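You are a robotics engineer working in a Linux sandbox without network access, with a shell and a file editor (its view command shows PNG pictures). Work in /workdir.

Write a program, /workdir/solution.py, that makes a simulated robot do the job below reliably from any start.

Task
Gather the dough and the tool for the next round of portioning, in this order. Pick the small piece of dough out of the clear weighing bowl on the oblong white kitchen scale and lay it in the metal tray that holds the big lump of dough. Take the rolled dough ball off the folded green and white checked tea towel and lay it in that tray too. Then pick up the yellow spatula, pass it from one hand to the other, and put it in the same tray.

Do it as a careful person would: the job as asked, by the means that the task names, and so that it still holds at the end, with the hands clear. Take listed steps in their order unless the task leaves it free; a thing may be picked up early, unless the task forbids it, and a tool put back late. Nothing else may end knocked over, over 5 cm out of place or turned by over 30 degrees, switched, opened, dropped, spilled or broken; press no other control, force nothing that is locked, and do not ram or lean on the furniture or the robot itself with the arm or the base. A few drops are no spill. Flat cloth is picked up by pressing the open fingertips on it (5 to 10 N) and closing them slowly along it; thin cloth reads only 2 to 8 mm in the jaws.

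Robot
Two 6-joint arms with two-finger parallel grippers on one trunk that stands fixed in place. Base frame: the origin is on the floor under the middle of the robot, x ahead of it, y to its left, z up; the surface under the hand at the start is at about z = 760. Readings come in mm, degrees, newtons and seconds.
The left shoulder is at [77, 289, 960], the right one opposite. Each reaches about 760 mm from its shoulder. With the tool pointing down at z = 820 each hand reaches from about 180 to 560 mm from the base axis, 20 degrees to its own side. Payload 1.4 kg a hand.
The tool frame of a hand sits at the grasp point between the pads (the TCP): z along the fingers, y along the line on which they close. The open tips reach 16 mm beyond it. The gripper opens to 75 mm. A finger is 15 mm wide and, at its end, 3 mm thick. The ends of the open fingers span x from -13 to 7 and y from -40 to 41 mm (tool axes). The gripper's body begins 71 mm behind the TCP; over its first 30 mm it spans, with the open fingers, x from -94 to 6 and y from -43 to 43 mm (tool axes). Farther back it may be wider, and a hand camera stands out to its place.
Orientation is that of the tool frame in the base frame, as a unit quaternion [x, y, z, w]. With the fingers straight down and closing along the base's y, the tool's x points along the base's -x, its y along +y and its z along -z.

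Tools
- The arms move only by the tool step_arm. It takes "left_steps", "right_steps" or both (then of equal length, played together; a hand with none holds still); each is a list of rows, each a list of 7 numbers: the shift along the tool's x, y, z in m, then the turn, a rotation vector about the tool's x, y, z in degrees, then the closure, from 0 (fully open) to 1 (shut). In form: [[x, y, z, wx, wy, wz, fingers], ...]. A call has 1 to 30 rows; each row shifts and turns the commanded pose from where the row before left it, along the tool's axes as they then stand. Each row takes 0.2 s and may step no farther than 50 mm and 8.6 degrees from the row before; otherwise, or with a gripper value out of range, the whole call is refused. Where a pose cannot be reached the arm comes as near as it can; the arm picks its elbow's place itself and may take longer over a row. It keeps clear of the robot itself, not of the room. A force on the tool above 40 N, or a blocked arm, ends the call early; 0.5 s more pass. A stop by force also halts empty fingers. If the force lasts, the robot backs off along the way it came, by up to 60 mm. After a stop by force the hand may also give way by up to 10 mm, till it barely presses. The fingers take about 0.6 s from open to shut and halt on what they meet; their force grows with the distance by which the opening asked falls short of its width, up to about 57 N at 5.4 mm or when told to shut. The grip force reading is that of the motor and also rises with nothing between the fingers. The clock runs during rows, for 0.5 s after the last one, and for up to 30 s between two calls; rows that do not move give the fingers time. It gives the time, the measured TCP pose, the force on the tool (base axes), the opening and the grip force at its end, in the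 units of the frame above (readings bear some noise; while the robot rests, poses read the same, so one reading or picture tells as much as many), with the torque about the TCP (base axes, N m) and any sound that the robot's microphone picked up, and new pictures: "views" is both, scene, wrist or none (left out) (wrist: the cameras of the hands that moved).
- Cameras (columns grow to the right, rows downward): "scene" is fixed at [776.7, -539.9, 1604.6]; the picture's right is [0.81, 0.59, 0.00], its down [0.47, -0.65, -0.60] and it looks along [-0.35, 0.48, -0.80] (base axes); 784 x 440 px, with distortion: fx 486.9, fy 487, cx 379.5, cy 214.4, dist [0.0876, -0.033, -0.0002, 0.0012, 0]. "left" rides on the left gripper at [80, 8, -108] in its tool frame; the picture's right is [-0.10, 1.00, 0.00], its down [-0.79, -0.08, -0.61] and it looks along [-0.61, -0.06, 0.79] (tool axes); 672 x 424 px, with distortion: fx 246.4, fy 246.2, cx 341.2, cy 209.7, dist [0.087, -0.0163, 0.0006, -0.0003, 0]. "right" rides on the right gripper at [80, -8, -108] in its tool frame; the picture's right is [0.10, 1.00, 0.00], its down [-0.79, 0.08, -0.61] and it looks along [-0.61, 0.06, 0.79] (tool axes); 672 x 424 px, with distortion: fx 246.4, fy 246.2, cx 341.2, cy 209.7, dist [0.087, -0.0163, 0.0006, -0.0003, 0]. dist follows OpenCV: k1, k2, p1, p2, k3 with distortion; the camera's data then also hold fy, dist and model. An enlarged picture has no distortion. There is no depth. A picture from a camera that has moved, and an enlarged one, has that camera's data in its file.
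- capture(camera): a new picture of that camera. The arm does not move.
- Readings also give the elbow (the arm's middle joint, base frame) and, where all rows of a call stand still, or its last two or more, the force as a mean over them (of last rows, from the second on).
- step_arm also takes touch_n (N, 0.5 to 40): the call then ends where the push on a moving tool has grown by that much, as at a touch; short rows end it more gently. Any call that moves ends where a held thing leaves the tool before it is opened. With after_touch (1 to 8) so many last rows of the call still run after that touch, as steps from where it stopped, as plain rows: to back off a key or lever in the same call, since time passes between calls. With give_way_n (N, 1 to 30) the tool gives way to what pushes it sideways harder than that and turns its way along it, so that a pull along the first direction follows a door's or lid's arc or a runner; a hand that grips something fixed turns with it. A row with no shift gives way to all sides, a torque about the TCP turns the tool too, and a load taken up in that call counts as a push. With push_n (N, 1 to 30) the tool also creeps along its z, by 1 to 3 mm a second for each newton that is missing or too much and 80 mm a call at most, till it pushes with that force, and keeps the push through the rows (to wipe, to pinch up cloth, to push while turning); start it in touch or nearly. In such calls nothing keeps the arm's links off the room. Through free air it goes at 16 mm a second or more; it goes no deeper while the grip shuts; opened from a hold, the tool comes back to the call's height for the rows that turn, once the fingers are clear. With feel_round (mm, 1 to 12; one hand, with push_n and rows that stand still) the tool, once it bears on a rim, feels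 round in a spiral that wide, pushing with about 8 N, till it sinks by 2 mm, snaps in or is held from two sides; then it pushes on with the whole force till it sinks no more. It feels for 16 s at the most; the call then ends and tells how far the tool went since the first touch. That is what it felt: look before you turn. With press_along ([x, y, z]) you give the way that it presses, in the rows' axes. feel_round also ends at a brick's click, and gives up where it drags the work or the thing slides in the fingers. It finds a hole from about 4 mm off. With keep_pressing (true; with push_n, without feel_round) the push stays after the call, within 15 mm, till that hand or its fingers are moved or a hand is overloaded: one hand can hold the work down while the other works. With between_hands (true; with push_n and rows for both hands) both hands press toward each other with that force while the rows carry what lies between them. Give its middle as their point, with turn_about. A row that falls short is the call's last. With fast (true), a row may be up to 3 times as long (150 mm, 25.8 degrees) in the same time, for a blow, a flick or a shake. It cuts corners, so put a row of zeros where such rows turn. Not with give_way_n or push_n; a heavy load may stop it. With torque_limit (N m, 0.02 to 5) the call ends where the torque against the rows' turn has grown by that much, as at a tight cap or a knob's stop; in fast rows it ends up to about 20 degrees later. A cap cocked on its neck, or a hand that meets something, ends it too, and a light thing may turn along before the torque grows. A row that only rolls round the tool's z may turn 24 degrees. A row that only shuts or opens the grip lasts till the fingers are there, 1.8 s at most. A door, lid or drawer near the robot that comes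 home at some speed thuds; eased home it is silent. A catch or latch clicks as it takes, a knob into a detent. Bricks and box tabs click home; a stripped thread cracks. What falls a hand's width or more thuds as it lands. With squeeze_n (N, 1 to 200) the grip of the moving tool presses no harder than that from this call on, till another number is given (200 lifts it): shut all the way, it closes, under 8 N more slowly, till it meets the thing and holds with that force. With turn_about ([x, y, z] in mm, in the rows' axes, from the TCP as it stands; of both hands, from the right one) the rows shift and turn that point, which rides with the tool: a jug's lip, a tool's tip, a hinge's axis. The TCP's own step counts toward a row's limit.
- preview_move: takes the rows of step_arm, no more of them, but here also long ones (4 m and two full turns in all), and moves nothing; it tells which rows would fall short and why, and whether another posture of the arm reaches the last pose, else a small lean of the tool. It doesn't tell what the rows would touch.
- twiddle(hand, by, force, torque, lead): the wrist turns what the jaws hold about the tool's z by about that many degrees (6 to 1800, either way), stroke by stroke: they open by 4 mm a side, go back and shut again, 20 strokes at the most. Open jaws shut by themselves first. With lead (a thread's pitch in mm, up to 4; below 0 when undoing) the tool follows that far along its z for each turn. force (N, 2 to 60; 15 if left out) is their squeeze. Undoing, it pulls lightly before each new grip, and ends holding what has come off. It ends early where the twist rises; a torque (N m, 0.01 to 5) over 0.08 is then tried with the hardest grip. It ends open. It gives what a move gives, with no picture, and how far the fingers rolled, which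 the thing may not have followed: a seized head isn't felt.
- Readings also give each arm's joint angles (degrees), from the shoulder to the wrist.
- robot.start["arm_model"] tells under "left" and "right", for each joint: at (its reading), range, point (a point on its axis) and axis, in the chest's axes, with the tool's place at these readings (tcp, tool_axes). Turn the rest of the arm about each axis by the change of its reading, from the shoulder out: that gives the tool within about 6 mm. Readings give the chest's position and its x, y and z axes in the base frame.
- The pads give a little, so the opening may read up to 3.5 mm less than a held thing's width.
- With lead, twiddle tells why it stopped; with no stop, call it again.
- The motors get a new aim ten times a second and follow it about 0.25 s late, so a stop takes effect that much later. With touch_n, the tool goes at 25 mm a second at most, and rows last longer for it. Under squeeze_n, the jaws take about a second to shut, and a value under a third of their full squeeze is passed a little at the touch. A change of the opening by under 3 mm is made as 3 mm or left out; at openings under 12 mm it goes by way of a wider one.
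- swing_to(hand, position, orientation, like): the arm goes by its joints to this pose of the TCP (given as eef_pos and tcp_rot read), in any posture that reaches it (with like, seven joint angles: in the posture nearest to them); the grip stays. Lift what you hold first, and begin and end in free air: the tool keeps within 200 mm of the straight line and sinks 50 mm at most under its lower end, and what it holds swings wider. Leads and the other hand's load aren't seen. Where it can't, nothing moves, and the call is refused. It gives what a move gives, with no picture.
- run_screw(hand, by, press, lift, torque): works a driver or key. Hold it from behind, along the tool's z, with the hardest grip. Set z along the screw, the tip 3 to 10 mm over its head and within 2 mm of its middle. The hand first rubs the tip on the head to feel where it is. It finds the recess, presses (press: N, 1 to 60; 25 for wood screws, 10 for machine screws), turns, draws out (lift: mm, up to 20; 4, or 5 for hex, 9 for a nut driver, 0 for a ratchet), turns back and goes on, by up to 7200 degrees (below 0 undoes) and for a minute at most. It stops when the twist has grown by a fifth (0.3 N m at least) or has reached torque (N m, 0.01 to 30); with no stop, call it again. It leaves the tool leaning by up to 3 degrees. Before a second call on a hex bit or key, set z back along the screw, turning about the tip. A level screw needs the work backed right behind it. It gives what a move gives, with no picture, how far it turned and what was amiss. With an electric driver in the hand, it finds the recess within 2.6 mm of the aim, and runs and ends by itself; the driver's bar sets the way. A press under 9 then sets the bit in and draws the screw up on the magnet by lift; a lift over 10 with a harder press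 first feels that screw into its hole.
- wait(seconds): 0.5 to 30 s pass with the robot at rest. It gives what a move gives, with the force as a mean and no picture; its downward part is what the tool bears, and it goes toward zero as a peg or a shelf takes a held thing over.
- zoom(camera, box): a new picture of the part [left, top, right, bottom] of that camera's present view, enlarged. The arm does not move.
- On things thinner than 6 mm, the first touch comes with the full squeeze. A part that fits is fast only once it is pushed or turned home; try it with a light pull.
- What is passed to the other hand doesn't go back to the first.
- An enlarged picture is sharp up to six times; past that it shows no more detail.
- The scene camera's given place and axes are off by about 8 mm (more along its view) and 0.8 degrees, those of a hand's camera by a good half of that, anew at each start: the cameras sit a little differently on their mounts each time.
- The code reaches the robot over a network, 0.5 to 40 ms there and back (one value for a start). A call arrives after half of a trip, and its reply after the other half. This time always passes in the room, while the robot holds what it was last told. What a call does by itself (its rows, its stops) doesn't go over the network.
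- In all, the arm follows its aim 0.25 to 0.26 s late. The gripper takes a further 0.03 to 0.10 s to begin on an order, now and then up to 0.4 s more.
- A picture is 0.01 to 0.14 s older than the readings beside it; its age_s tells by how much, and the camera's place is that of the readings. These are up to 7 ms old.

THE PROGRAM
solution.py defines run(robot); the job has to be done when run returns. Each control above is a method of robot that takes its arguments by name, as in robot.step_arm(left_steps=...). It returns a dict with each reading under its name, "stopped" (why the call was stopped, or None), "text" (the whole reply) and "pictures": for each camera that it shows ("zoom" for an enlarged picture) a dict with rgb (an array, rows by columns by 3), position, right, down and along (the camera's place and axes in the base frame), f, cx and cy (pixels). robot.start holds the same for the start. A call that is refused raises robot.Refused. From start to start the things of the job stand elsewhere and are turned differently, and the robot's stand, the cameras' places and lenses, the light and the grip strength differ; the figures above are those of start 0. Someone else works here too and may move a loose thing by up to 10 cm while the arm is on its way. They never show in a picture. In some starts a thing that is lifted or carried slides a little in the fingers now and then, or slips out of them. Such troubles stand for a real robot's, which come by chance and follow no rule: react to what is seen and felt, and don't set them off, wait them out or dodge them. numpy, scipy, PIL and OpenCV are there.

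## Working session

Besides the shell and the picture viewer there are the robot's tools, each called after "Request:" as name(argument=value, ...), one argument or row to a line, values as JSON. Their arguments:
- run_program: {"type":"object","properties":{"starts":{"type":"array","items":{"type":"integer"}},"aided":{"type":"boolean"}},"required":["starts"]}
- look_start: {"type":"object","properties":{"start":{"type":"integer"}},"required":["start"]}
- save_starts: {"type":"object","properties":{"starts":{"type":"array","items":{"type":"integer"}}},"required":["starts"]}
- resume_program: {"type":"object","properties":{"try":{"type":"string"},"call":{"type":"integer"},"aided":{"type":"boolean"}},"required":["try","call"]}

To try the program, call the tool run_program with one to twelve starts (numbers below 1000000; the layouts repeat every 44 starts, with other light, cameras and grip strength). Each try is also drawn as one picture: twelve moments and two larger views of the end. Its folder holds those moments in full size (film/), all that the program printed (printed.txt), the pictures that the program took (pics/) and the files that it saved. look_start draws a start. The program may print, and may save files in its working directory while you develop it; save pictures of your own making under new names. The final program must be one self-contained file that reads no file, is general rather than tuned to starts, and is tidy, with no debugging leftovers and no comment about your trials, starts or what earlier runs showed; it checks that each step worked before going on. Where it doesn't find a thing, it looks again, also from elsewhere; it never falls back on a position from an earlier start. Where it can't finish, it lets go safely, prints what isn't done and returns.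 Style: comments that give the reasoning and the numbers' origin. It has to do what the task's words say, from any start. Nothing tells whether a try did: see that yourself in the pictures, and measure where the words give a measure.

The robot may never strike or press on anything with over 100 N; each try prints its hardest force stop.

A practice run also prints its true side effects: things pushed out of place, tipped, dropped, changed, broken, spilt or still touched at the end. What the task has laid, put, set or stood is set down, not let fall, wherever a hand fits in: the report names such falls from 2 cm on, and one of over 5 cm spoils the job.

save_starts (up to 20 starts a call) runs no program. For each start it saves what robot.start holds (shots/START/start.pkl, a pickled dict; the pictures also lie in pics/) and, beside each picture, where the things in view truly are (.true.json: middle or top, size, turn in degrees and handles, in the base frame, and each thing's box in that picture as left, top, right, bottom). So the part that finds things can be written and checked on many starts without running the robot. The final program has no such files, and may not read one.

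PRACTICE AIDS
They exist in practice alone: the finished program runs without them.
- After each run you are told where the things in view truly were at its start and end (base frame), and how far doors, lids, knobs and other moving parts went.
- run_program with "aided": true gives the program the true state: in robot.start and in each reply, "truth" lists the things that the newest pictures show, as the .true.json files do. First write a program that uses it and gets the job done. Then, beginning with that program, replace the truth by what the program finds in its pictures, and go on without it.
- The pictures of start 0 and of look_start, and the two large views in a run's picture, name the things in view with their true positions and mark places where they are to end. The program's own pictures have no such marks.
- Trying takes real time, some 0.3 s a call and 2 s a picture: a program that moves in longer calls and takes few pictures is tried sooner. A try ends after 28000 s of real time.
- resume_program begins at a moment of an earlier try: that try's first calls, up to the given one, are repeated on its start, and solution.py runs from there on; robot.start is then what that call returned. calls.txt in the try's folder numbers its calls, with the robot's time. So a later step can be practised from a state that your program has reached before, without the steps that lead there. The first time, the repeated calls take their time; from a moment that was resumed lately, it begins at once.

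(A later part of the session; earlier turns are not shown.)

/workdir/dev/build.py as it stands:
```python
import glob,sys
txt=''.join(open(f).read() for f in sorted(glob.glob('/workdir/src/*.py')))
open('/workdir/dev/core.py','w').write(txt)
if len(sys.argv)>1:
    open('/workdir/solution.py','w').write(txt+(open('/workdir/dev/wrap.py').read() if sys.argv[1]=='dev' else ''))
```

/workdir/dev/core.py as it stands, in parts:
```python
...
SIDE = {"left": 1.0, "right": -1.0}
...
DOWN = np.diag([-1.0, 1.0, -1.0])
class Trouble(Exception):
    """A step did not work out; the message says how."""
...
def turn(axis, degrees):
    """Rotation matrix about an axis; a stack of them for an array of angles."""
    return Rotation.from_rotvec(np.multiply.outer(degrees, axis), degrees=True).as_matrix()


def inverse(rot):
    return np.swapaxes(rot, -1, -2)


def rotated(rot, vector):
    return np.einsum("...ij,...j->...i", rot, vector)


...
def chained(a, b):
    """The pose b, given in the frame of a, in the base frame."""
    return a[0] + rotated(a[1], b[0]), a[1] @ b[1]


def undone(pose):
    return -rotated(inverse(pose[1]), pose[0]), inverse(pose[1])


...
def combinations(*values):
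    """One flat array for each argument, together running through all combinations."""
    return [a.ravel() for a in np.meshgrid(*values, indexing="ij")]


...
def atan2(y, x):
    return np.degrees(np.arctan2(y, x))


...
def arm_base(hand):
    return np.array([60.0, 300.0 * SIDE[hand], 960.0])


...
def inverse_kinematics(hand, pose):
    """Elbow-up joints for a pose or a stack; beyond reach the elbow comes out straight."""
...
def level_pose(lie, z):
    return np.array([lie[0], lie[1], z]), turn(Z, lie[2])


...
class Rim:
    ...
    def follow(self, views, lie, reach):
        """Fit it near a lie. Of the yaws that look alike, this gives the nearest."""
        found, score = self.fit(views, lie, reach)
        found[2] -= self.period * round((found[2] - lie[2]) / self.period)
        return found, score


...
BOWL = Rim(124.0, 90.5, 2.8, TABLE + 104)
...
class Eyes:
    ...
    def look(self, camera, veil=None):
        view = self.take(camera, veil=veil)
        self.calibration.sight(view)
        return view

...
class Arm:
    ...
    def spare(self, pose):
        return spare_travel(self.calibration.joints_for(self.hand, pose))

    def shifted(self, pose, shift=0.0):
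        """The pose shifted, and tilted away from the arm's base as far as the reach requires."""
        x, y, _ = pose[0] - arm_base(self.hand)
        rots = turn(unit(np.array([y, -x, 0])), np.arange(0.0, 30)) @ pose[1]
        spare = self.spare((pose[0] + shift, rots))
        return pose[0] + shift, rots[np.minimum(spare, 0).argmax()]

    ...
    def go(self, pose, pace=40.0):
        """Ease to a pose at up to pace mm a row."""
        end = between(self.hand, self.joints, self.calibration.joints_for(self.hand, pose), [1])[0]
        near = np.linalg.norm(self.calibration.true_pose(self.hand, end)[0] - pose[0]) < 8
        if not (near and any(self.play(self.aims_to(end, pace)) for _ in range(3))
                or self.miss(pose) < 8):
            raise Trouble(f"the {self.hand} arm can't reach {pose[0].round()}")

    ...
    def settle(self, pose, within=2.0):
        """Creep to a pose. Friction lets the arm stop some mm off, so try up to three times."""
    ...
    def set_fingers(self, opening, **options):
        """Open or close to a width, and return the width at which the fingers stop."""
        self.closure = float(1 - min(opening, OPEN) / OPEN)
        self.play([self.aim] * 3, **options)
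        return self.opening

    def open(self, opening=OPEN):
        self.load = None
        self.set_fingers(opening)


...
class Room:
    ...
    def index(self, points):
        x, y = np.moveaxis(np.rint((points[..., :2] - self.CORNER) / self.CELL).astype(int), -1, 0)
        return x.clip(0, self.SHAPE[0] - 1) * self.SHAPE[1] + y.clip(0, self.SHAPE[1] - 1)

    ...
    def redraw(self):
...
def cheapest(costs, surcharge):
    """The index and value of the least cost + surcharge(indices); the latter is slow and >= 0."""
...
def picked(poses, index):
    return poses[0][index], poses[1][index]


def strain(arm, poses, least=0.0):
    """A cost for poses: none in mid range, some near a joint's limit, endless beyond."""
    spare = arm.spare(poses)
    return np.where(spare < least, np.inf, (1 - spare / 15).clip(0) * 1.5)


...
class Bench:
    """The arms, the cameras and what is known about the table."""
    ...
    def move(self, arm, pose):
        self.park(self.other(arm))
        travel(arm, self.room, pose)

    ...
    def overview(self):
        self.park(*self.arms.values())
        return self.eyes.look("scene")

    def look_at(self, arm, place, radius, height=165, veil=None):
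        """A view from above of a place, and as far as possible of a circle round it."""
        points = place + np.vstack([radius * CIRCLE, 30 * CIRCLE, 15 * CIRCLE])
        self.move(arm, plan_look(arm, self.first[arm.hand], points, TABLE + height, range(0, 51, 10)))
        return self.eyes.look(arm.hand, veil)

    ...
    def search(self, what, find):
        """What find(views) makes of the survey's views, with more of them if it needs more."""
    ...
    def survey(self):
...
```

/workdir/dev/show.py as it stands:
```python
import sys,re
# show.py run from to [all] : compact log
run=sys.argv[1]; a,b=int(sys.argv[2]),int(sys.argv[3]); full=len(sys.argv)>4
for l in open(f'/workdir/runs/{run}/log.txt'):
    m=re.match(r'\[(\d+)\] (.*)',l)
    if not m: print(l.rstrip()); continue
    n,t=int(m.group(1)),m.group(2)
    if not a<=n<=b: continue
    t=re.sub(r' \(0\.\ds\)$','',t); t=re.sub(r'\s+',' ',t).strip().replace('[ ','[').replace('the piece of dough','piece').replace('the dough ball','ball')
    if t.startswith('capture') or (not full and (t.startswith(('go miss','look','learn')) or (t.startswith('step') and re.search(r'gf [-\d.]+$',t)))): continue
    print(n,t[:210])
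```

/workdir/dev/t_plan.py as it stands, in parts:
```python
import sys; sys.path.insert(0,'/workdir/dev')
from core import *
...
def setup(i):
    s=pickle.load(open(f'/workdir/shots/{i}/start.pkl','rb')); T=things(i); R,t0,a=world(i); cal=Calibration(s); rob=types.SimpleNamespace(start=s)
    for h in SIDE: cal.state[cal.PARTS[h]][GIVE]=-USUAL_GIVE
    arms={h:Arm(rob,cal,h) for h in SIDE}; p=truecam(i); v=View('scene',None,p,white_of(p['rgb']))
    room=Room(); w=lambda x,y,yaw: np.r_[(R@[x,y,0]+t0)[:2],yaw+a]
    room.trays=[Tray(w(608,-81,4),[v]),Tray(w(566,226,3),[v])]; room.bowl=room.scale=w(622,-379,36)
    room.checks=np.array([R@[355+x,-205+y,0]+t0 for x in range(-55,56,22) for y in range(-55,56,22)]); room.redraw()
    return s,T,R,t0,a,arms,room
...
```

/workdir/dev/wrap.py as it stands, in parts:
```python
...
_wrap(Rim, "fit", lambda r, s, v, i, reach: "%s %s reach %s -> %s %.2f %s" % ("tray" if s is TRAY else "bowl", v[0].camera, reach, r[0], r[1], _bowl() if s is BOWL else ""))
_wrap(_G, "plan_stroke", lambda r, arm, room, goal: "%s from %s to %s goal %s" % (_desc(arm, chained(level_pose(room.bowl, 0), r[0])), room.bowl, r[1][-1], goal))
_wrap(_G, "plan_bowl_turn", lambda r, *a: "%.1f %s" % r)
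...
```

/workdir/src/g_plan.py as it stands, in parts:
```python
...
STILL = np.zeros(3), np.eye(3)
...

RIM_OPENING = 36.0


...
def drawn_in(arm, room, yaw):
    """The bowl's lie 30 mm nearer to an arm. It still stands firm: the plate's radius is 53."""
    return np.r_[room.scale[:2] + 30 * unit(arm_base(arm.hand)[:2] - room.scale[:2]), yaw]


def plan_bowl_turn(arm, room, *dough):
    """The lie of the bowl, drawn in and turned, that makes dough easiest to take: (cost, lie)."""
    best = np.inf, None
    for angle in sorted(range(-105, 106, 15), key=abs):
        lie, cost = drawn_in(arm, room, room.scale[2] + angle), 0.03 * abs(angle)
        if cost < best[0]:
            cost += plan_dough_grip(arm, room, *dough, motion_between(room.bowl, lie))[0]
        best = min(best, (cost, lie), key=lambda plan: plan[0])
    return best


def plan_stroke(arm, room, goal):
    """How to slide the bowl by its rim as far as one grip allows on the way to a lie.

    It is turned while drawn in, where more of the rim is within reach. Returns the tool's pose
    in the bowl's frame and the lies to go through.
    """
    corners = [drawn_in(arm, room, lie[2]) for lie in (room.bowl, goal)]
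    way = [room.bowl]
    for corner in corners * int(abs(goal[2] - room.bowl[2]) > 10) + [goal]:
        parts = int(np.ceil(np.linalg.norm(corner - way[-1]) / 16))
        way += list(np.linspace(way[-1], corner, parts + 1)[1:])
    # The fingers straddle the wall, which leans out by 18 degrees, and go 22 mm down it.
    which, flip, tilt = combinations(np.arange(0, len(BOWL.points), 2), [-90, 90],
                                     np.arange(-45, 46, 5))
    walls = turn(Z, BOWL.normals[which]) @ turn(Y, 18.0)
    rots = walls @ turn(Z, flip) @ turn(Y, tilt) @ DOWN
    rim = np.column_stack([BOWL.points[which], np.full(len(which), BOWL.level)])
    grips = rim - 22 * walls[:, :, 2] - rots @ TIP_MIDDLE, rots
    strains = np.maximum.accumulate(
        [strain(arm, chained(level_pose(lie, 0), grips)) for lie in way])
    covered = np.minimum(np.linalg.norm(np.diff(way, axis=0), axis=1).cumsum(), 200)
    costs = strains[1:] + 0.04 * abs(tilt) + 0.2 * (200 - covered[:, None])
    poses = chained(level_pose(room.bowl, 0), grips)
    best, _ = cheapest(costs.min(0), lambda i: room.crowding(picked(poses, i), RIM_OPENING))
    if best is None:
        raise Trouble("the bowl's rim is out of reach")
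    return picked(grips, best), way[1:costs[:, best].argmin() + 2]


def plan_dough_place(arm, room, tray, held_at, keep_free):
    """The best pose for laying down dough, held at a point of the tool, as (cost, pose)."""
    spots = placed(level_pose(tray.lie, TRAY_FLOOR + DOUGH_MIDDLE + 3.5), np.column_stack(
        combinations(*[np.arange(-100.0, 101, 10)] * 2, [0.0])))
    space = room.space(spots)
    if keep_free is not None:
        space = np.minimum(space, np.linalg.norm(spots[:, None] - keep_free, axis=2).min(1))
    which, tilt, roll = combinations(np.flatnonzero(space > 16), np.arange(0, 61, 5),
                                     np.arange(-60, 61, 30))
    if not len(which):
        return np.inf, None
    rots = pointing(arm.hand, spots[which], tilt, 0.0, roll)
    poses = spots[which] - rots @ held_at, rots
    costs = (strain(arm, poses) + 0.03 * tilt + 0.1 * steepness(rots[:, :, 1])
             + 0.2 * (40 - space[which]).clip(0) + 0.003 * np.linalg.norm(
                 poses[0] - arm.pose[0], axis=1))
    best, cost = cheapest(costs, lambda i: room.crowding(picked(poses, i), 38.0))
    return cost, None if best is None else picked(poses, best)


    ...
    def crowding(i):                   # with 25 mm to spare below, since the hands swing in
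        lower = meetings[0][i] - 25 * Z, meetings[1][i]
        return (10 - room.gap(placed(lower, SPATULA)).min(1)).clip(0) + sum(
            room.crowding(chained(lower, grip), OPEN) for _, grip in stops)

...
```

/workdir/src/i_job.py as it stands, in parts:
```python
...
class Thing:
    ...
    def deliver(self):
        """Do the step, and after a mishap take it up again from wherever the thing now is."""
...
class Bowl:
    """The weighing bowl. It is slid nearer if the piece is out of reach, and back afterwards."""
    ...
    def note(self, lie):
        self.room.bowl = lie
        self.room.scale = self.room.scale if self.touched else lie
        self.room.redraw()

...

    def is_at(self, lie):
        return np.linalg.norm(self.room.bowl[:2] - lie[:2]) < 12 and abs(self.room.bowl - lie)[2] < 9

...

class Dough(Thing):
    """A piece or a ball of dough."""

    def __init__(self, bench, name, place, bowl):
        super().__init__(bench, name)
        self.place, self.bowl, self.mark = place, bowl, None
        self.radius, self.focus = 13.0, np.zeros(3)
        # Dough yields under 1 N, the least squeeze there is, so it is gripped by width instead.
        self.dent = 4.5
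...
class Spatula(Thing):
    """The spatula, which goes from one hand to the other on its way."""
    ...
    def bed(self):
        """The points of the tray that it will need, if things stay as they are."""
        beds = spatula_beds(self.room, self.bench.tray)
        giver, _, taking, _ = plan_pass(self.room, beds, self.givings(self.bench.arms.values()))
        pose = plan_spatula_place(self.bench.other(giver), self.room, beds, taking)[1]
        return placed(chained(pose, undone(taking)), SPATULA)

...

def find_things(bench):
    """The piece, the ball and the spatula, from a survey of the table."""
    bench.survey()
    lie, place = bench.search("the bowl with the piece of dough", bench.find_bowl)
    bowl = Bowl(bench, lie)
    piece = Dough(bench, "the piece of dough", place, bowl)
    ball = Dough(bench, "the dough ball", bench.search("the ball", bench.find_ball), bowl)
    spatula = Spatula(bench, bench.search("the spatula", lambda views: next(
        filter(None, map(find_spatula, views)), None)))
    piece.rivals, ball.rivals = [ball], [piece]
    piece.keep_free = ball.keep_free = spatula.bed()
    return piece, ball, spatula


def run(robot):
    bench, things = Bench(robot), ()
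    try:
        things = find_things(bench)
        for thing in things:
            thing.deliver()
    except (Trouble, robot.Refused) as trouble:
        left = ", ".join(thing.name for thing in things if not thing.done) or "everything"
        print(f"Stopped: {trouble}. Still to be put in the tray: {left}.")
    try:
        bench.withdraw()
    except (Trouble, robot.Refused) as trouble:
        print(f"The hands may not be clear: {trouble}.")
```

```bash
cd /workdir; cat dev/ed.py; cat > /tmp/e1.py <<'E'
import sys; sys.path.insert(0,'/workdir/dev')
from ed import *
g='/workdir/src/g_plan.py'; j='/workdir/src/i_job.py'
def rep(f,a,b):
    t=open(f).read(); assert t.count(a)==1,(a,t.count(a)); open(f,'w').write(t.replace(a,b))
def span(f,a,b,new):
    t=open(f).read(); i=t.index(a); k=t.index(b,i) if b else len(t); open(f,'w').write(t[:i]+new+t[k:])
rep(g,"RIM_OPENING = 36.0\n","""RIM_OPENING = 50.0
RIM_GRIP = np.array([-6.0, 0.0, -1.0])         # the middle of a finger's width, 17 mm from its tip
""")
span(g,"def plan_stroke","def plan_dough_place",'''def plan_stroke(arm, room, goal):
    """How to slide the bowl by its rim as far as one grip allows on the way to a lie.

    It is turned while drawn in, where more of the rim is within reach. Returns the tool's pose
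    in the bowl's frame, the move of the tool that lifts it off the rim, and the lies to go through.
    """
    corners = [drawn_in(arm, room, lie[2]) for lie in (room.bowl, goal)]
    way = [room.bowl]
    for corner in corners * int(abs(goal[2] - room.bowl[2]) > 20) + [goal]:
        parts = int(np.ceil(np.linalg.norm(corner - way[-1]) / 16))
        way += list(np.linspace(way[-1], corner, parts + 1)[1:])
    # The fingers straddle the wall, which leans out by 24 degrees at the sides and 31 at the ends.
    # They come and go along its slope: along themselves they would meet the rim where it curves.
    which, flip, tilt = combinations(np.arange(0, len(BOWL.points), 2), [-90, 90],
                                     np.arange(-35, 11, 5))
    rim = np.column_stack([BOWL.points[which], np.full(len(which), BOWL.level)])
    walls = turn(Z, BOWL.normals[which])
    walls = walls @ turn(Y, atan2((walls[:, :, 0] * rim).sum(1), 205))
    rots = walls @ turn(Z, flip) @ turn(Y, tilt) @ DOWN
    grips, rises = (rim - rots @ RIM_GRIP, rots), 45 * rotated(inverse(rots), walls[:, :, 2])
    poses = [chained(level_pose(lie, 0), grips) for lie in way]
    strains = np.array([np.maximum(strain(arm, pose), strain(arm, chained(pose, (rises, STILL[1]))))
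                        for pose in poses])
    covered = np.minimum(np.linalg.norm(np.diff(way, axis=0), axis=1).cumsum(), 200)
    costs = (np.maximum.accumulate(strains)[1:] + 0.04 * abs(tilt + 15)
             + 0.2 * (200 - covered[:, None]))
    best, _ = cheapest(costs.min(0), lambda i: room.crowding(picked(poses[0], i), RIM_OPENING))
    if best is None:
        raise Trouble("the bowl's rim is out of reach")
    return picked(grips, best), (rises[best], STILL[1]), way[1:costs[:, best].argmin() + 2]


''')
rep(g,"0.03 * abs(angle)","0.04 * abs(angle)")
span(j,"    def is_at(self, lie):","class Dough(Thing)",'''    def is_at(self, lie, shift=12, angle=15):
        off = self.room.bowl - lie
        return np.hypot(*off[:2]) < shift and abs(off[2]) < angle

    def inspect(self):
        """Find its rim again, if need be with a hand: from high up, lest small errors distort it."""
        bench, guess = self.bench, self.room.bowl
        lie, score = BOWL.follow([bench.overview()], guess, 100)
        if score < 0.35:
            view = bench.look_at(self.arm, np.r_[guess[:2], BOWL.level], 110, 290)
            lie, score = BOWL.follow([view], guess, 100)
        if score > 0.35:
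            self.note(lie)

    def watch(self):
        """The hand's pose in the frame of the bowl, which the pinch has turned a little."""
        lie, score = BOWL.follow([self.bench.eyes.look("scene")], self.room.bowl, 30)
        if score > 0.3 and self.is_at(lie, 35, 20):
            self.note(lie)
        return chained(undone(level_pose(self.room.bowl, 0)), self.arm.pose)

    def stroke(self, goal):
        """Pinch the wall and slide it toward a lie. 25 N are plenty for its 2 N of friction."""
        arm = self.arm
        grip, rise, way = plan_stroke(arm, self.room, goal)
        pose = chained(level_pose(self.room.bowl, 0), grip)
        self.bench.move(arm, chained(pose, rise))
        arm.open(RIM_OPENING)
        try:
            arm.settle(pose, within=4)
            if arm.set_fingers(0, squeeze_n=25) < 1.5:         # the wall reads 3 mm or more
                return
            for lies in (way, way[-1:]):
                grip = self.watch()
                for lie in lies:
                    pose = chained(level_pose(lie, 0), grip)
                    if arm.spare(pose) < -3:
                        return
                    arm.go(pose, pace=10)
                    self.room.bowl = lie
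        finally:
            arm.open(RIM_OPENING)
            arm.go(arm.shifted(chained(arm.pose, rise)), pace=15)
            self.room.redraw()

    def slide(self, goal):
        self.touched = True
        for _ in range(5):
            self.stroke(goal)
            self.inspect()
            if self.is_at(goal):
                return
        raise Trouble("the bowl doesn't follow the hand")

    def put_back(self):
        if self.touched:
            self.inspect()
            if not self.is_at(self.room.scale, 20, 18):
                self.slide(self.room.scale)


''')
span(j,"def find_things","",'''def find_things(bench):
    """The bowl, and the piece, the ball and the spatula, from a survey of the table."""
    bench.survey()
    lie, place = bench.search("the bowl with the piece of dough", bench.find_bowl)
    bowl = Bowl(bench, lie)
    piece = Dough(bench, "the piece of dough", place, bowl)
    ball = Dough(bench, "the dough ball", bench.search("the ball", bench.find_ball), bowl)
    spatula = Spatula(bench, bench.search("the spatula", lambda views: next(
        filter(None, map(find_spatula, views)), None)))
    piece.rivals, ball.rivals = [ball], [piece]
    piece.keep_free = ball.keep_free = spatula.bed()
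    return bowl, (piece, ball, spatula)


def run(robot):
    bench, bowl, things = Bench(robot), None, ()
    try:
        bowl, things = find_things(bench)
        for thing in things:
            thing.deliver()
    except (Trouble, robot.Refused) as trouble:
        left = ", ".join(thing.name for thing in things if not thing.done) or "everything"
        print(f"Stopped: {trouble}. Still to be put in the tray: {left}.")
    for step in [bench.withdraw] + ([bowl.put_back, bench.withdraw] if bowl else []):
        try:
            step()
        except (Trouble, robot.Refused) as trouble:
            print(f"Not tidied up: {trouble}.")
''')
w='/workdir/dev/wrap.py'
rep(w,"room.bowl, r[1][-1], goal))","room.bowl, r[2][-1], goal))")
E
cat > dev/ed.py <<'E'
def rep(f,a,b):
    f=f if '/' in f else f'/workdir/src/{f}.py'
    t=open(f).read(); assert t.count(a)==1,(a,t.count(a)); open(f,'w').write(t.replace(a,b))
def span(f,a,b,new):
    f=f if '/' in f else f'/workdir/src/{f}.py'
    t=open(f).read(); assert t.count(a)==1,(a,t.count(a)); i=t.index(a); k=t.index(b,i) if b else len(t); open(f,'w').write(t[:i]+new+t[k:])
E
python /tmp/e1.py && python dev/build.py dev
cat > dev/t_stroke.py <<'E'
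from t_plan import *
np.set_printoptions(precision=1)
for i in map(int,sys.argv[1:]):
    s,T,R,t0,a,arms,room=setup(i); c=np.array(T['dough piece']['centre']); h=min(SIDE,key=lambda h:np.linalg.norm(c-arm_base(h))); f=R@[12.5,11,0]; arm=arms[h]
    t=time.time(); cost,goal=plan_bowl_turn(arm,room,c,12,f); print(i,'%.1f'%cost,goal-room.scale,'%.0fs'%(time.time()-t))
    for g in (goal,room.scale):
        for _ in range(4):
            if np.linalg.norm(room.bowl-g)<8: break
            grip,rise,way=plan_stroke(arm,room,g); p=chained(level_pose(room.bowl,0),grip)
            print('    ',way[-1]-room.scale,'at',grip[0][:2].round(),'x.z %.2f'%grip[1][2,0],'crowd',[round(float(room.crowding(chained(p,(rise[0]*k,rise[1])),RIM_OPENING)),1) for k in (0,.3,.6,1)],inverse_kinematics(h,p).round(),inverse_kinematics(h,chained(level_pose(way[-1],0),grip)).round()); room.bowl=way[-1]; room.redraw()
E
cd dev; python t_stroke.py 4 10 35 25 17 7 5
```

```text
def sub(f, a, b):
    s=open(f).read(); assert s.count(a)==1, (f,a,s.count(a)); open(f,'w').write(s.replace(a,b))
def cut(f, a, b, new):
    s=open(f).read(); assert s.count(a)==1,(f,a,s.count(a)); i=s.index(a); j=s.index(b,i); open(f,'w').write(s[:i]+new+s[j:])
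4 3.9 [-29.8   3.8  75. ] 2s
     [-29.8   3.8  75. ] at [-102.   63.] x.z -0.49 crowd [0.0, 0.0, 0.0, 0.0] [ -3.  32. 100.  19. -37. -93.] [-28.  58.  55.  30.  29. -13.]
     [0. 0. 0.] at [-102.   63.] x.z -0.49 crowd [0.0, 0.0, 0.0, 0.0] [-28.  58.  55.  30.  29. -13.] [ -3.  32. 100.  19. -37. -93.]
10 3.0 [-30.    1.4  15. ] 2s
     [-30.    1.4  15. ] at [-122.  -16.] x.z -0.22 crowd [0.0, 0.0, 0.0, 0.0] [-21.  46.  74.  31.  19. -36.] [-24.  55.  57.  46.  27. -19.]
     [0. 0. 0.] at [-123.    6.] x.z -0.22 crowd [0.0, 0.0, 0.0, 0.0] [-23.  46.  74.  35.  24. -26.] [-19.  40.  85.  24.  15. -44.]
35 3.9 [-29.4   6.2  75. ] 3s
     [-29.4   6.2  75. ] at [-94.  70.] x.z -0.50 crowd [0.0, 0.0, 0.0, 0.0] [  -6.   37.   91.   29.  -39. -101.] [-31.  57.  58.  27.  24. -18.]
     [0. 0. 0.] at [-94.  70.] x.z -0.50 crowd [0.0, 0.0, 0.0, 0.0] [-31.  57.  58.  27.  24. -18.] [  -6.   37.   91.   29.  -39. -101.]
25 5.2 [-29.2   7.   60. ] 3s
     [-29.2   7.   60. ] at [75. 81.] x.z -0.16 crowd [0.0, 0.0, 0.0, 0.0] [  -6.   68.   29.   61.  -18. -109.] [-25.  65.  36.  56.  16. -37.]
     [0. 0. 0.] at [75. 81.] x.z -0.16 crowd [0.0, 0.0, 0.0, 0.0] [-25.  65.  36.  56.  16. -37.] [  -6.   68.   29.   61.  -18. -109.]
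17 5.1 [-29.8   3.6 105. ] 4s
     [-29.8   3.6  75. ] at [-94.  70.] x.z -0.50 crowd [0.0, 0.0, 0.0, 0.0] [   0.   49.   70.   44.  -41. -109.] [-24.  64.  44.  31.  19. -24.]
     [-29.8   3.6 105. ] at [115.  48.] x.z -0.22 crowd [0.0, 0.0, 0.0, 0.0] [  9.  47.  73.  29. -16.  42.] [-2. 32. 98. 15.  6. 77.]
     [-29.8   3.6  45. ] at [21. 89.] x.z -0.31 crowd [0.0, 0.0, 0.0, 0.0] [-19.  59.  48.  45.  13. -29.] [ -2.  46.  71.  43. -23. -98.]
     [0. 0. 0.] at [-102.   65.] x.z -0.22 crowd [0.0, 0.0, 0.0, 0.0] [-25.  59.  50.  43.  19. -35.] [-10.  39.  86.  24. -13. -87.]
7 8.0 [-29.5  -5.4 105. ] 4s
     [-29.5  -5.4  75. ] at [-109.   55.] x.z -0.49 crowd [0.0, 0.0, 0.0, 0.0] [  19.   46.   75.   38.  -41. -106.] [ -8.  62.  48.  30.  24. -21.]
     [-29.5  -5.4 105. ] at [-2. 89.] x.z -0.24 crowd [0.0, 0.0, 0.0, 0.0] [  7.  46.  71.  36.  -9. -76.] [ -1.  60.  45.  48.   9. -43.]
     [-29.5  -5.4  30. ] at [85. 76.] x.z -0.51 crowd [0.0, 0.0, 0.0, 0.0] [  3.  46.  74.  45.  42. 111.] [ 26.  67.  38.  34. -16.  25.]
     [0. 0. 0.] at [-122.   16.] x.z -0.22 crowd [0.0, 0.0, 0.0, 0.0] [ -7.  60.  47.  47.  23. -28.] [  2.  43.  80.  23.   3. -62.]
5 8.0 [-29.5   5.2  90. ] 3s
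     [-29.5   5.2  45. ] at [94. 70.] x.z -0.50 crowd [0.0, 0.0, 0.0, 0.0] [-1. 67. 39. 30.  6. 50.] [-16.  57.  55.  49.  41. 106.]
     [-29.5   5.2  90. ] at [110.  57.] x.z -0.22 crowd [0.0, 0.0, 0.0, 0.0] [ -6.  48.  70.  33. -18. -96.] [-23.  61.  46.  42.  15. -43.]
     [-29.5   5.2  30. ] at [93. 71.] x.z -0.44 crowd [0.0, 0.0, 0.0, 0.0] [-23.  60.  50.  32.  15. -29.] [ -1.  56.  55.  45. -34. -99.]
     [0. 0. 0.] at [85. 76.] x.z -0.51 crowd [0.0, 0.0, 0.0, 0.0] [-13.  55.  58.  42.  37.  95.] [-3. 65. 41. 32. 14. 58.]
```

Request:
run_program(
  starts=[7,17,5,4],
  aided=true,
)

```text
start 7: the program ran to its end; ended at 486 s after 201 calls; force stops 0; side effects: none; picture: runs/020_start7/film.png
truly, at the start (base frame, mm): dough piece middle [743.0, -136.0, 812.0]; work tray top [708.0, 119.0, 763.0], turned -86.0 degrees; dough ball middle [480.0, -30.0, 786.0]; spatula middle [351.0, 207.0, 763.0], turned 172.0 degrees; work tray middle [708.0, 119.0, 774.0], turned -86.0 degrees; folded tea towel middle [455.0, -5.0, 768.0], turned -90.0 degrees; scale zero button middle [632.0, -128.0, 787.0], slid to -0.0 (shut 0.0, open 2.0); dough ball middle [614.0, 348.0, 773.0]
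truly, at the end (base frame, mm): dough piece middle [682.0, 30.0, 771.0]; work tray top [708.0, 119.0, 763.0], turned -86.0 degrees; dough ball middle [673.0, 129.0, 773.0]; spatula middle [625.0, 137.0, 766.0], turned -85.0 degrees; work tray middle [708.0, 119.0, 774.0], turned -86.0 degrees
truly, parts that move: scale zero button slides from 0 (shut) to 2 (open) mm: -0 at the start, -0 to -0 on the way, -0 at the end; scale power button slides from 0 (shut) to 2 (open) mm: -0 at the start, -0 to -0 on the way, -0 at the end; round scale tare button slides from 0 (shut) to 2 (open) mm: -0 at the start, -0 to -0 on the way, -0 at the end; round scale power button slides from 0 (shut) to 2 (open) mm: -0 at the start, -0 to -0 on the way, -0 at the end

start 17: the program ran to its end; ended at 389 s after 162 calls; force stops 0; side effects: none; picture: runs/020_start17/film.png
truly, at the start (base frame, mm): dough piece middle [743.0, -336.0, 812.0]; work tray top [708.0, -81.0, 763.0], turned -86.0 degrees; dough ball middle [480.0, -230.0, 786.0]; spatula middle [303.0, -41.0, 763.0], turned -6.0 degrees; work tray middle [708.0, -81.0, 774.0], turned -86.0 degrees; folded tea towel middle [455.0, -205.0, 768.0], turned -90.0 degrees; scale zero button middle [632.0, -329.0, 787.0], slid to -0.0 (shut 0.0, open 2.0); dough ball middle [614.0, 147.0, 773.0]; scale power button middle [704.0, -277.0, 787.0], slid to -0.0 (shut 0.0, open 2.0); dough ball middle [662.0, 144.0, 774.0]; dough ball middle [674.0, 97.0, 774.0]; dough ball middle [661.0, 195.0, 772.0]; weighing bowl middle [722.0, -379.0, 833.0], turned -144.0 degrees; kitchen scale middle [704.0, -354.0, 780.0], turned -144.0 degrees; dough ball middle [661.0, 239.0, 774.0]; tray of dough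 balls middle [666.0, 225.0, 774.0], turned -87.0 degrees
truly, at the end (base frame, mm): dough piece middle [687.0, -159.0, 771.0]; work tray top [708.0, -81.0, 763.0], turned -86.0 degrees; dough ball middle [658.0, -114.0, 773.0]; spatula middle [621.0, -97.0, 766.0], turned 94.0 degrees; work tray middle [708.0, -81.0, 774.0], turned -86.0 degrees; folded tea towel middle [455.0, -205.0, 768.0], turned -90.0 degrees
truly, parts that move: scale zero button slides from 0 (shut) to 2 (open) mm: -0 at the start, -0 to -0 on the way, -0 at the end; scale power button slides from 0 (shut) to 2 (open) mm: -0 at the start, -0 to -0 on the way, -0 at the end; round scale tare button slides from 0 (shut) to 2 (open) mm: -0 at the start, -0 to -0 on the way, -0 at the end; round scale power button slides from 0 (shut) to 2 (open) mm: -0 at the start, -0 to -0 on the way, -0 at the end

start 5: the program ran to its end; ended at 526 s after 220 calls; force stops 0; side effects: none; picture: runs/020_start5/film.png
truly, at the start (base frame, mm): dough piece middle [763.0, 218.0, 812.0]; work tray top [558.0, 373.0, 763.0], turned -41.0 degrees; dough ball middle [502.0, 106.0, 786.0]; spatula middle [255.0, 189.0, 763.0], turned -15.0 degrees; work tray middle [558.0, 373.0, 774.0], turned -41.0 degrees; dough ball middle [330.0, 468.0, 773.0]; dough ball middle [407.0, 474.0, 774.0]; dough ball middle [366.0, 499.0, 774.0]; dough ball middle [329.0, 535.0, 772.0]; dough ball middle [393.0, 532.0, 772.0]; dough ball middle [438.0, 510.0, 773.0]; dough ball middle [299.0, 566.0, 774.0]; tray of dough balls middle [311.0, 560.0, 774.0], turned -42.0 degrees; dough piece middle [510.0, 410.0, 770.0]; dough ball middle [361.0, 568.0, 773.0]; folded tea towel middle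 [467.0, 106.0, 768.0], turned -45.0 degrees
truly, at the end (base frame, mm): dough piece middle [543.0, 248.0, 771.0]; work tray top [558.0, 373.0, 763.0], turned -41.0 degrees; dough ball middle [453.0, 389.0, 776.0]; spatula middle [540.0, 319.0, 766.0], turned 169.0 degrees; work tray middle [558.0, 373.0, 774.0], turned -41.0 degrees; dough ball middle [330.0, 468.0, 773.0]; dough ball middle [299.0, 566.0, 774.0]; dough ball middle [329.0, 535.0, 772.0]; dough ball middle [366.0, 499.0, 774.0]; tray of dough balls middle [311.0, 560.0, 774.0], turned -42.0 degrees; dough ball middle [263.0, 603.0, 773.0]; dough ball middle [224.0, 625.0, 774.0]; dough ball middle [318.0, 605.0, 773.0]; dough ball middle [361.0, 568.0, 773.0]; dough ball middle [285.0, 630.0, 772.0]; dough ball middle [407.0, 474.0, 774.0]
truly, parts that move: scale zero button slides from 0 (shut) to 2 (open) mm: -0 at the start, -0 to -0 on the way, -0 at the end; scale power button slides from 0 (shut) to 2 (open) mm: -0 at the start, -0 to -0 on the way, -0 at the end; round scale tare button slides from 0 (shut) to 2 (open) mm: -0 at the start, -0 to -0 on the way, -0 at the end; round scale power button slides from 0 (shut) to 2 (open) mm: -0 at the start, -0 to -0 on the way, -0 at the end
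the spatula: the right arm was stopped: stopped in row 10 (right hand): the held thing left the tool; the commanded pose is now the measured one
the spatula: it isn't in the right hand any more

start 4: the program ran to its end; ended at 441 s after 192 calls; force stops 0; side effects: none; picture: runs/020_start4/film.png
truly, at the start (base frame, mm): dough piece middle [693.0, -336.0, 812.0]; work tray top [658.0, -81.0, 763.0], turned -86.0 degrees; dough ball middle [430.0, -230.0, 786.0]; spatula middle [326.0, 31.0, 763.0], turned 159.0 degrees; work tray middle [658.0, -81.0, 774.0], turned -86.0 degrees; folded tea towel middle [405.0, -205.0, 768.0], turned -90.0 degrees; dough ball middle [564.0, 147.0, 773.0]; scale zero button middle [582.0, -329.0, 787.0], slid to -0.0 (shut 0.0, open 2.0); dough ball middle [612.0, 144.0, 774.0]; dough ball middle [611.0, 195.0, 772.0]; dough ball middle [624.0, 97.0, 774.0]; dough ball middle [611.0, 239.0, 774.0]; scale power button middle [654.0, -277.0, 787.0], slid to -0.0 (shut 0.0, open 2.0); tray of dough balls middle [616.0, 225.0, 774.0], turned -87.0 degrees; dough ball middle [654.0, 148.0, 772.0]; dough ball middle [612.0, 291.0, 773.0]
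truly, at the end (base frame, mm): dough piece middle [636.0, -137.0, 771.0]; work tray top [658.0, -81.0, 763.0], turned -86.0 degrees; dough ball middle [607.0, -95.0, 773.0]; spatula middle [567.0, -84.0, 766.0], turned 93.0 degrees; work tray middle [658.0, -81.0, 774.0], turned -86.0 degrees; folded tea towel middle [405.0, -206.0, 768.0], turned -90.0 degrees
truly, parts that move: scale zero button slides from 0 (shut) to 2 (open) mm: -0 at the start, -0 to -0 on the way, -0 at the end; scale power button slides from 0 (shut) to 2 (open) mm: -0 at the start, -0 to -0 on the way, -0 at the end; round scale tare button slides from 0 (shut) to 2 (open) mm: -0 at the start, -0 to -0 on the way, -0 at the end; round scale power button slides from 0 (shut) to 2 (open) mm: -0 at the start, -0 to -0 on the way, -0 at the end
the spatula: the right fingers missed the handle
the spatula: the right fingers missed the handle
```

```bash
cd /workdir; cat > dev/s.sh <<'E'
#!/bin/bash
python /workdir/dev/show.py $1 $2 $3 $4 | grep -v "(moved)\|plan_dough_place\|grip inf\|223. -\?463\|tray scene" | cut -c1-${W:-190}
E
chmod +x dev/s.sh; for r in 7 17 5 4; do echo == $r; dev/s.sh 020_start$r 17 400 | grep "fit bowl\|plan_stroke\|plan_bowl" | sed 's/weighing bowl//; s/tilt.*from/from/' | cut -c1-150; done
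```

```text
== 7
18 fit bowl scene reach 100 -> [729.1 -177.6 35.5] 0.59 [('', [722.0, -178.0, 833.0], -144.0)] (1.8s)
20 plan_bowl_turn 7.0 [699.6 -183. 140.5] (3.8s)
20 plan_stroke right [608.1 -195.9 860.4] from [729.1 -177.6 35.5] to [699.6 -183. 110.5] goal [699.6 -183. 140.5]
25 fit bowl scene reach 30 -> [726.1 -176.6 36.5] 0.58 [('', [720.0, -177.0, 834.0], -143.0)]
33 fit bowl scene reach 30 -> [700.6 -177. 110.5] 0.46 [('', [696.0, -181.0, 833.0], -69.0)]
39 fit bowl scene reach 100 -> [703.6 -187. 112. ] 0.62 [('', [696.0, -184.0, 833.0], -69.0)] (2.3s)
39 plan_stroke right [618.6 -215.4 861.7] from [703.6 -187. 112. ] to [699.6 -183. 140.5] goal [699.6 -183. 140.5]
44 fit bowl scene reach 30 -> [705.6 -188. 112.5] 0.46 [('', [699.0, -185.0, 833.0], -71.0)]
48 fit bowl scene reach 30 -> [699.6 -182. 135.5] 0.47 [('', [690.0, -183.0, 833.0], -43.0)]
54 fit bowl scene reach 100 -> [698.6 -185. 141. ] 0.62 [('', [690.0, -184.0, 833.0], -38.0)] (1.9s)
163 fit bowl scene reach 100 -> [698.6 -184. 142. ] 0.60 [('', [690.0, -184.0, 833.0], -34.0)] (1.8s)
163 plan_stroke right [708.8 -293.2 860.2] from [698.6 -184. 142. ] to [699.6 -183. 65.9] goal [729.1 -177.6 35.5]
170 fit bowl scene reach 30 -> [698.6 -187. 140.5] 0.39 [('', [691.0, -189.0, 833.0], -36.0)]
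177 fit bowl scene reach 30 -> [700.6 -181. 68.5] 0.57 [('', [694.0, -182.0, 833.0], -110.0)]
184 fit bowl scene reach 100 -> [700.6 -182. 65.5] 0.60 [('', [694.0, -183.0, 833.0], -113.0)] (2.0s)
184 plan_stroke right [603.5 -257.9 861.8] from [700.6 -182. 65.5] to [729.1 -177.6 35.5] goal [729.1 -177.6 35.5]
189 fit bowl scene reach 30 -> [696.6 -184. 65.5] 0.49 [('', [690.0, -186.0, 833.0], -113.0)]
195 fit bowl scene reach 30 -> [730.1 -175.6 35.5] 0.54 [('', [722.0, -176.0, 833.0], -143.0)]
201 fit bowl scene reach 100 -> [729.1 -174.6 35.5] 0.60 [('', [722.0, -176.0, 833.0], -142.0)] (2.0s)
== 17
18 fit bowl scene reach 100 -> [711.7 -376.4 37. ] 0.73 [('', [722.0, -379.0, 833.0], -144.0)] (1.8s)
20 plan_bowl_turn 4.7 [681.9 -372.9 127. ] (3.1s)
20 plan_stroke right [594.2 -376.6 860.6] from [711.7 -376.4 37. ] to [681.9 -372.9 112. ] goal [681.9 -372.9 127. ]
25 fit bowl scene reach 30 -> [712.7 -363.4 44. ] 0.61 [('', [722.0, -366.0, 834.0], -137.0)]
33 fit bowl scene reach 30 -> [686.9 -370.9 110. ] 0.71 [('', [697.0, -371.0, 834.0], -69.0)]
39 fit bowl scene reach 100 -> [684.9 -370.9 112.5] 0.78 [('', [695.0, -372.0, 833.0], -67.0)] (2.1s)
141 fit bowl scene reach 100 -> [684.9 -371.9 113.5] 0.78 [('', [696.0, -372.0, 833.0], -66.0)] (2.1s)
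141 plan_stroke right [658. -486.2 860.3] from [684.9 -371.9 113.5] to [711.7 -376.4 37. ] goal [711.7 -376.4 37. ]
147 fit bowl scene reach 30 -> [684.9 -372.9 114.5] 0.72 [('', [695.0, -373.0, 833.0], -65.0)]
156 fit bowl scene reach 30 -> [709.7 -375.4 37.5] 0.69 [('', [721.0, -374.0, 833.0], -142.0)]
162 fit bowl scene reach 100 -> [712.7 -376.4 36.5] 0.76 [('', [723.0, -376.0, 833.0], -142.0)] (1.8s)
== 5
17 fit bowl scene reach 85 -> [774.7 174.2 80. ] 0.41 [] (1.4s)
20 fit bowl scene reach 100 -> [774.7 174.2 81.5] 0.41 [] (1.8s)
22 plan_bowl_turn 6.4 [745.2 179.4 171.5] (2.8s)
22 plan_stroke left [727.1 284.8 860.3] from [774.7 174.2 81.5] to [745.2 179.4 126.5] goal [745.2 179.4 171.5]
27 fit bowl scene reach 30 -> [777.7 182.2 85. ] 0.38 [('', [782.0, 179.0, 833.0], -94.0)]
33 fit bowl scene reach 30 -> [744.2 177.4 126. ] 0.38 [('', [749.0, 175.0, 833.0], -53.0)]
39 fit bowl scene reach 100 -> [744.2 178.4 126. ] 0.41 [('', [750.0, 175.0, 833.0], -52.0)] (2.1s)
39 plan_stroke left [633.9 233.7 861.8] from [744.2 178.4 126. ] to [745.2 179.4 171.5] goal [745.2 179.4 171.5]
45 fit bowl scene reach 30 -> [749.2 188.4 134.5] 0.43 [('', [754.0, 186.0, 833.0], -46.0)]
50 fit bowl scene reach 30 -> [744.2 178.4 171.5] 0.36 [('', [748.0, 175.0, 833.0], -9.0)]
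56 fit bowl scene reach 100 -> [743.2 177.4 172.5] 0.44 [('', [748.0, 175.0, 833.0], -9.0)] (1.9s)
184 fit bowl scene reach 100 -> [743.2 177.4 173.5] 0.45 [('', [748.0, 175.0, 833.0], -8.0)] (2.0s)
184 plan_stroke left [642.9 117. 860.6] from [743.2 177.4 173.5] to [745.2 179.4 112.2] goal [774.7 174.2 81.5]
190 fit bowl scene reach 30 -> [738.2 169.4 175.5] 0.34 [('', [743.0, 168.0, 834.0], -6.0)]
196 fit bowl scene reach 30 -> [749.2 177.4 109.5] 0.47 [('', [754.0, 175.0, 834.0], -70.0)]
203 fit bowl scene reach 100 -> [746.2 183.4 111. ] 0.42 [('', [751.0, 181.0, 833.0], -67.0)] (2.1s)
203 plan_stroke left [646.9 246.1 860.3] from [746.2 183.4 111. ] to [774.7 174.2 81.5] goal [774.7 174.2 81.5]
208 fit bowl scene reach 30 -> [755.2 202.4 123.5] 0.39 [('', [761.0, 199.0, 834.0], -57.0)]
214 fit bowl scene reach 30 -> [775.7 174.2 82. ] 0.40 [('', [779.0, 172.0, 833.0], -98.0)]
220 fit bowl scene reach 100 -> [776.7 173.2 81.5] 0.41 [('', [780.0, 171.0, 833.0], -99.0)] (1.9s)
== 4
18 fit bowl scene reach 100 -> [673.5 -369.9 37. ] 0.68 [('', [672.0, -379.0, 833.0], -144.0)] (1.8s)
20 plan_bowl_turn 3.6 [643.7 -366.6 37. ] (1.9s)
20 plan_stroke right [572.2 -439.4 861.8] from [673.5 -369.9 37. ] to [643.7 -366.6 37. ] goal [643.7 -366.6 37. ]
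25 fit bowl scene reach 30 -> [673.5 -371.9 35.5] 0.63 [('', [672.0, -380.0, 833.0], -145.0)]
28 fit bowl scene reach 30 -> [650.7 -365.6 34.5] 0.55 [('', [645.0, -374.0, 833.0], -143.0)]
34 fit bowl scene reach 100 -> [639.7 -367.6 39.5] 0.61 [('', [639.0, -375.0, 833.0], -141.0)] (2.1s)
178 fit bowl scene reach 100 -> [645.7 -364.6 34.5] 0.57 [('', [640.0, -374.0, 833.0], -145.0)] (1.8s)
178 plan_stroke right [596.9 -289.4 861.7] from [645.7 -364.6 34.5] to [673.5 -369.9 37. ] goal [673.5 -369.9 37. ]
183 fit bowl scene reach 30 -> [640.7 -359.6 39. ] 0.46 [('', [636.0, -369.0, 833.0], -143.0)]
186 fit bowl scene reach 30 -> [669.5 -370.9 35. ] 0.49 [('', [668.0, -378.0, 833.0], -146.0)]
192 fit bowl scene reach 100 -> [672.5 -369.9 37.5] 0.66 [('', [670.0, -378.0, 833.0], -144.0)] (2.0s)
```

```bash
cd /workdir; grep -n "ball done" runs/020_start4/log.txt runs/020_start5/log.txt;  n=$(grep "ball done" runs/020_start4/log.txt | sed 's/\[\([0-9]*\)\].*/\1/'); dev/s.sh 020_start4 $n $((n+52)) | grep -v "^[0-9]* withdraw"
```

```text
runs/020_start4/log.txt:247:[90] deliver the dough ball done (4.2s)
runs/020_start5/log.txt:296:[113] deliver the dough ball done (4.2s)
90 spot ball right True mark 53 used True [608. -88.1 773.5] err [2. 6.9 0.5] size 14.1 slim 1.11
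90 deliver ball done (4.2s)
92 spot scene True [328.1 35.4 763.4] yaw 159.6 x.z 0.00 y.z -0.00 err [2.1 4.4 0.4] true yaw 159.0
92 plan_pass left give [1. -0. 12.5] take [54.4 -0. -7.9] meet [400. 60. 895.] (1.7s)
93 travel left [329.1 35.1 885.9] tilt 0 q [-44. 35. 80. 64. 1. 21.] miss [2.5 1. 0.3]
94 fitted left [329.7 34.2 763.4] yaw 159.7 x.z -0.00 y.z -0.00 err [3.7 3.2 0.4] true yaw 159.0 change [1.8 -0.6 0. ] [-0. 0.3 0.1]
94 spot left True [329.7 34.2 763.4] yaw 159.7 x.z -0.00 y.z -0.00 err [3.7 3.2 0.4] true yaw 159.0
96 fitted left [330.7 32.4 763.9] yaw 160.0 x.z -0.01 y.z -0.00 err [4.7 1.4 0.9] true yaw 159.0 change [1.6 -1.3 0.5] [-0.2 0.2 0.3]
96 spot left True [330.7 32.4 763.9] yaw 160.0 x.z -0.01 y.z -0.00 err [4.7 1.4 0.9] true yaw 159.0
99 fitted left [333. 32.7 765.4] yaw 160.2 x.z -0.01 y.z -0.01 err [7. 1.7 2.4] true yaw 159.0 change [2. 1.1 1.5] [-0.4 -0. 0.2]
99 spot left True [333. 32.7 765.4] yaw 160.2 x.z -0.01 y.z -0.01 err [7. 1.7 2.4] true yaw 159.0
104 fitted left [331.7 35.4 798.5] yaw 158.9 x.z -0.00 y.z -0.04 err [4.7 2.4 7.5] true yaw 160.0 change [-0.4 -0.8 -0.9] [-2.1 -0. -1.2]
104 follow_grip True grip [1.4 0.3 13.4] [-0.1 2.1 -57. ]
104 plan_pass left give [1.4 0.3 13.4] take [54.4 -0. -7.9] meet [400. 120. 895.]
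106 travel left [400.3 132.1 900.9] tilt 70 q [-6. 19. 119. 23. -68. -71.] miss [-1.2 -1.8 -3.1]
108 fitted left [399. 117.2 891.5] yaw 92.3 x.z 0.94 y.z -0.03 err [2. 0.2 1.5] true yaw 94.0 change [0.1 0.2 -1. ] [-1.9 -0.2 0.3]
108 follow_grip True grip [1.3 -0.4 14.4] [-0.3 4. -56.9]
111 travel right [397.9 36. 939.5] tilt 90 q [26. 31. 128. -70. 63. -4.] miss [2.3 -0.5 2. ]
112 fitted right [395.6 127. 895.8] yaw 93.1 x.z 0.95 y.z -0.04 err [-1.4 10. 5.8] true yaw 94.0 change [0.5 -3.8 10.5] [-1.8 -2.5 0. ]
113 settle right miss [1.6 0.1 1.7] rot [0.2 -0.5 -0.3]
114 fitted right [395.5 130.6 896.6] yaw 92.9 x.z 0.93 y.z -0.06 err [-1.5 13.6 6.6] true yaw 94.0 change [-0.3 -0.3 3.7] [-3.3 3.1 0.4]
115 settle right miss [-0.3 -1.6 -1. ] rot [0. 0.1 -0.1]
117 settle right miss [0.7 0.8 -0.5] rot [0. 0.2 -0.2]
125 fitted left [398.1 117.8 892. ] yaw 92.1 x.z 0.94 y.z -0.02 err [1.1 -0.2 2. ] true yaw 94.0 change [0.2 -0.3 -0.5] [0. -0.1 -0.1]
125 follow_grip True grip [1.1 -0.1 14.9] [-0.3 4. -56.9]
125 plan_pass left give [1.1 -0.1 14.9] take [54.4 -0. -7.9] meet [400. 120. 895.]
126 travel left [399.9 133.7 901.2] tilt 70 q [-6. 17. 122. 17. -67. -67.] miss [-0.7 0.5 -2.5]
128 fitted left [399.3 120. 892.7] yaw 92.2 x.z 0.94 y.z -0.01 err [1.3 -1. 1.7] true yaw 93.0 change [0.3 0.1 -0.5] [-0.1 -0.3 0.2]
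128 follow_grip True grip [0.9 -0.2 15.4] [-0.6 4. -56.9]
131 travel right [399.8 39.3 941.8] tilt 90 q [26. 31. 126. -66. 64. -2.] miss [-0.5 1.5 2.4]
132 fitted right [396.3 131. 896.8] yaw 92.6 x.z 0.95 y.z -0.03 err [-1.7 10. 5.8] true yaw 93.0 change [0.1 -3.1 11.7] [-2. -0.7 0.1]
133 settle right miss [-1.1 0. -0.1] rot [0.3 -0.3 0.5]
134 fitted right [396.7 135.7 898. ] yaw 91.9 x.z 0.93 y.z -0.03 err [-1.3 14.7 7. ] true yaw 93.0 change [-0.3 0.1 4.9] [-0.9 3.2 0. ]
135 settle right miss [-0.4 0.3 1.4] rot [-0.5 -0.3 0.3]
137 settle right miss [-0.6 -0.4 -0.3] rot [-0.1 -0.2 0.1]
```

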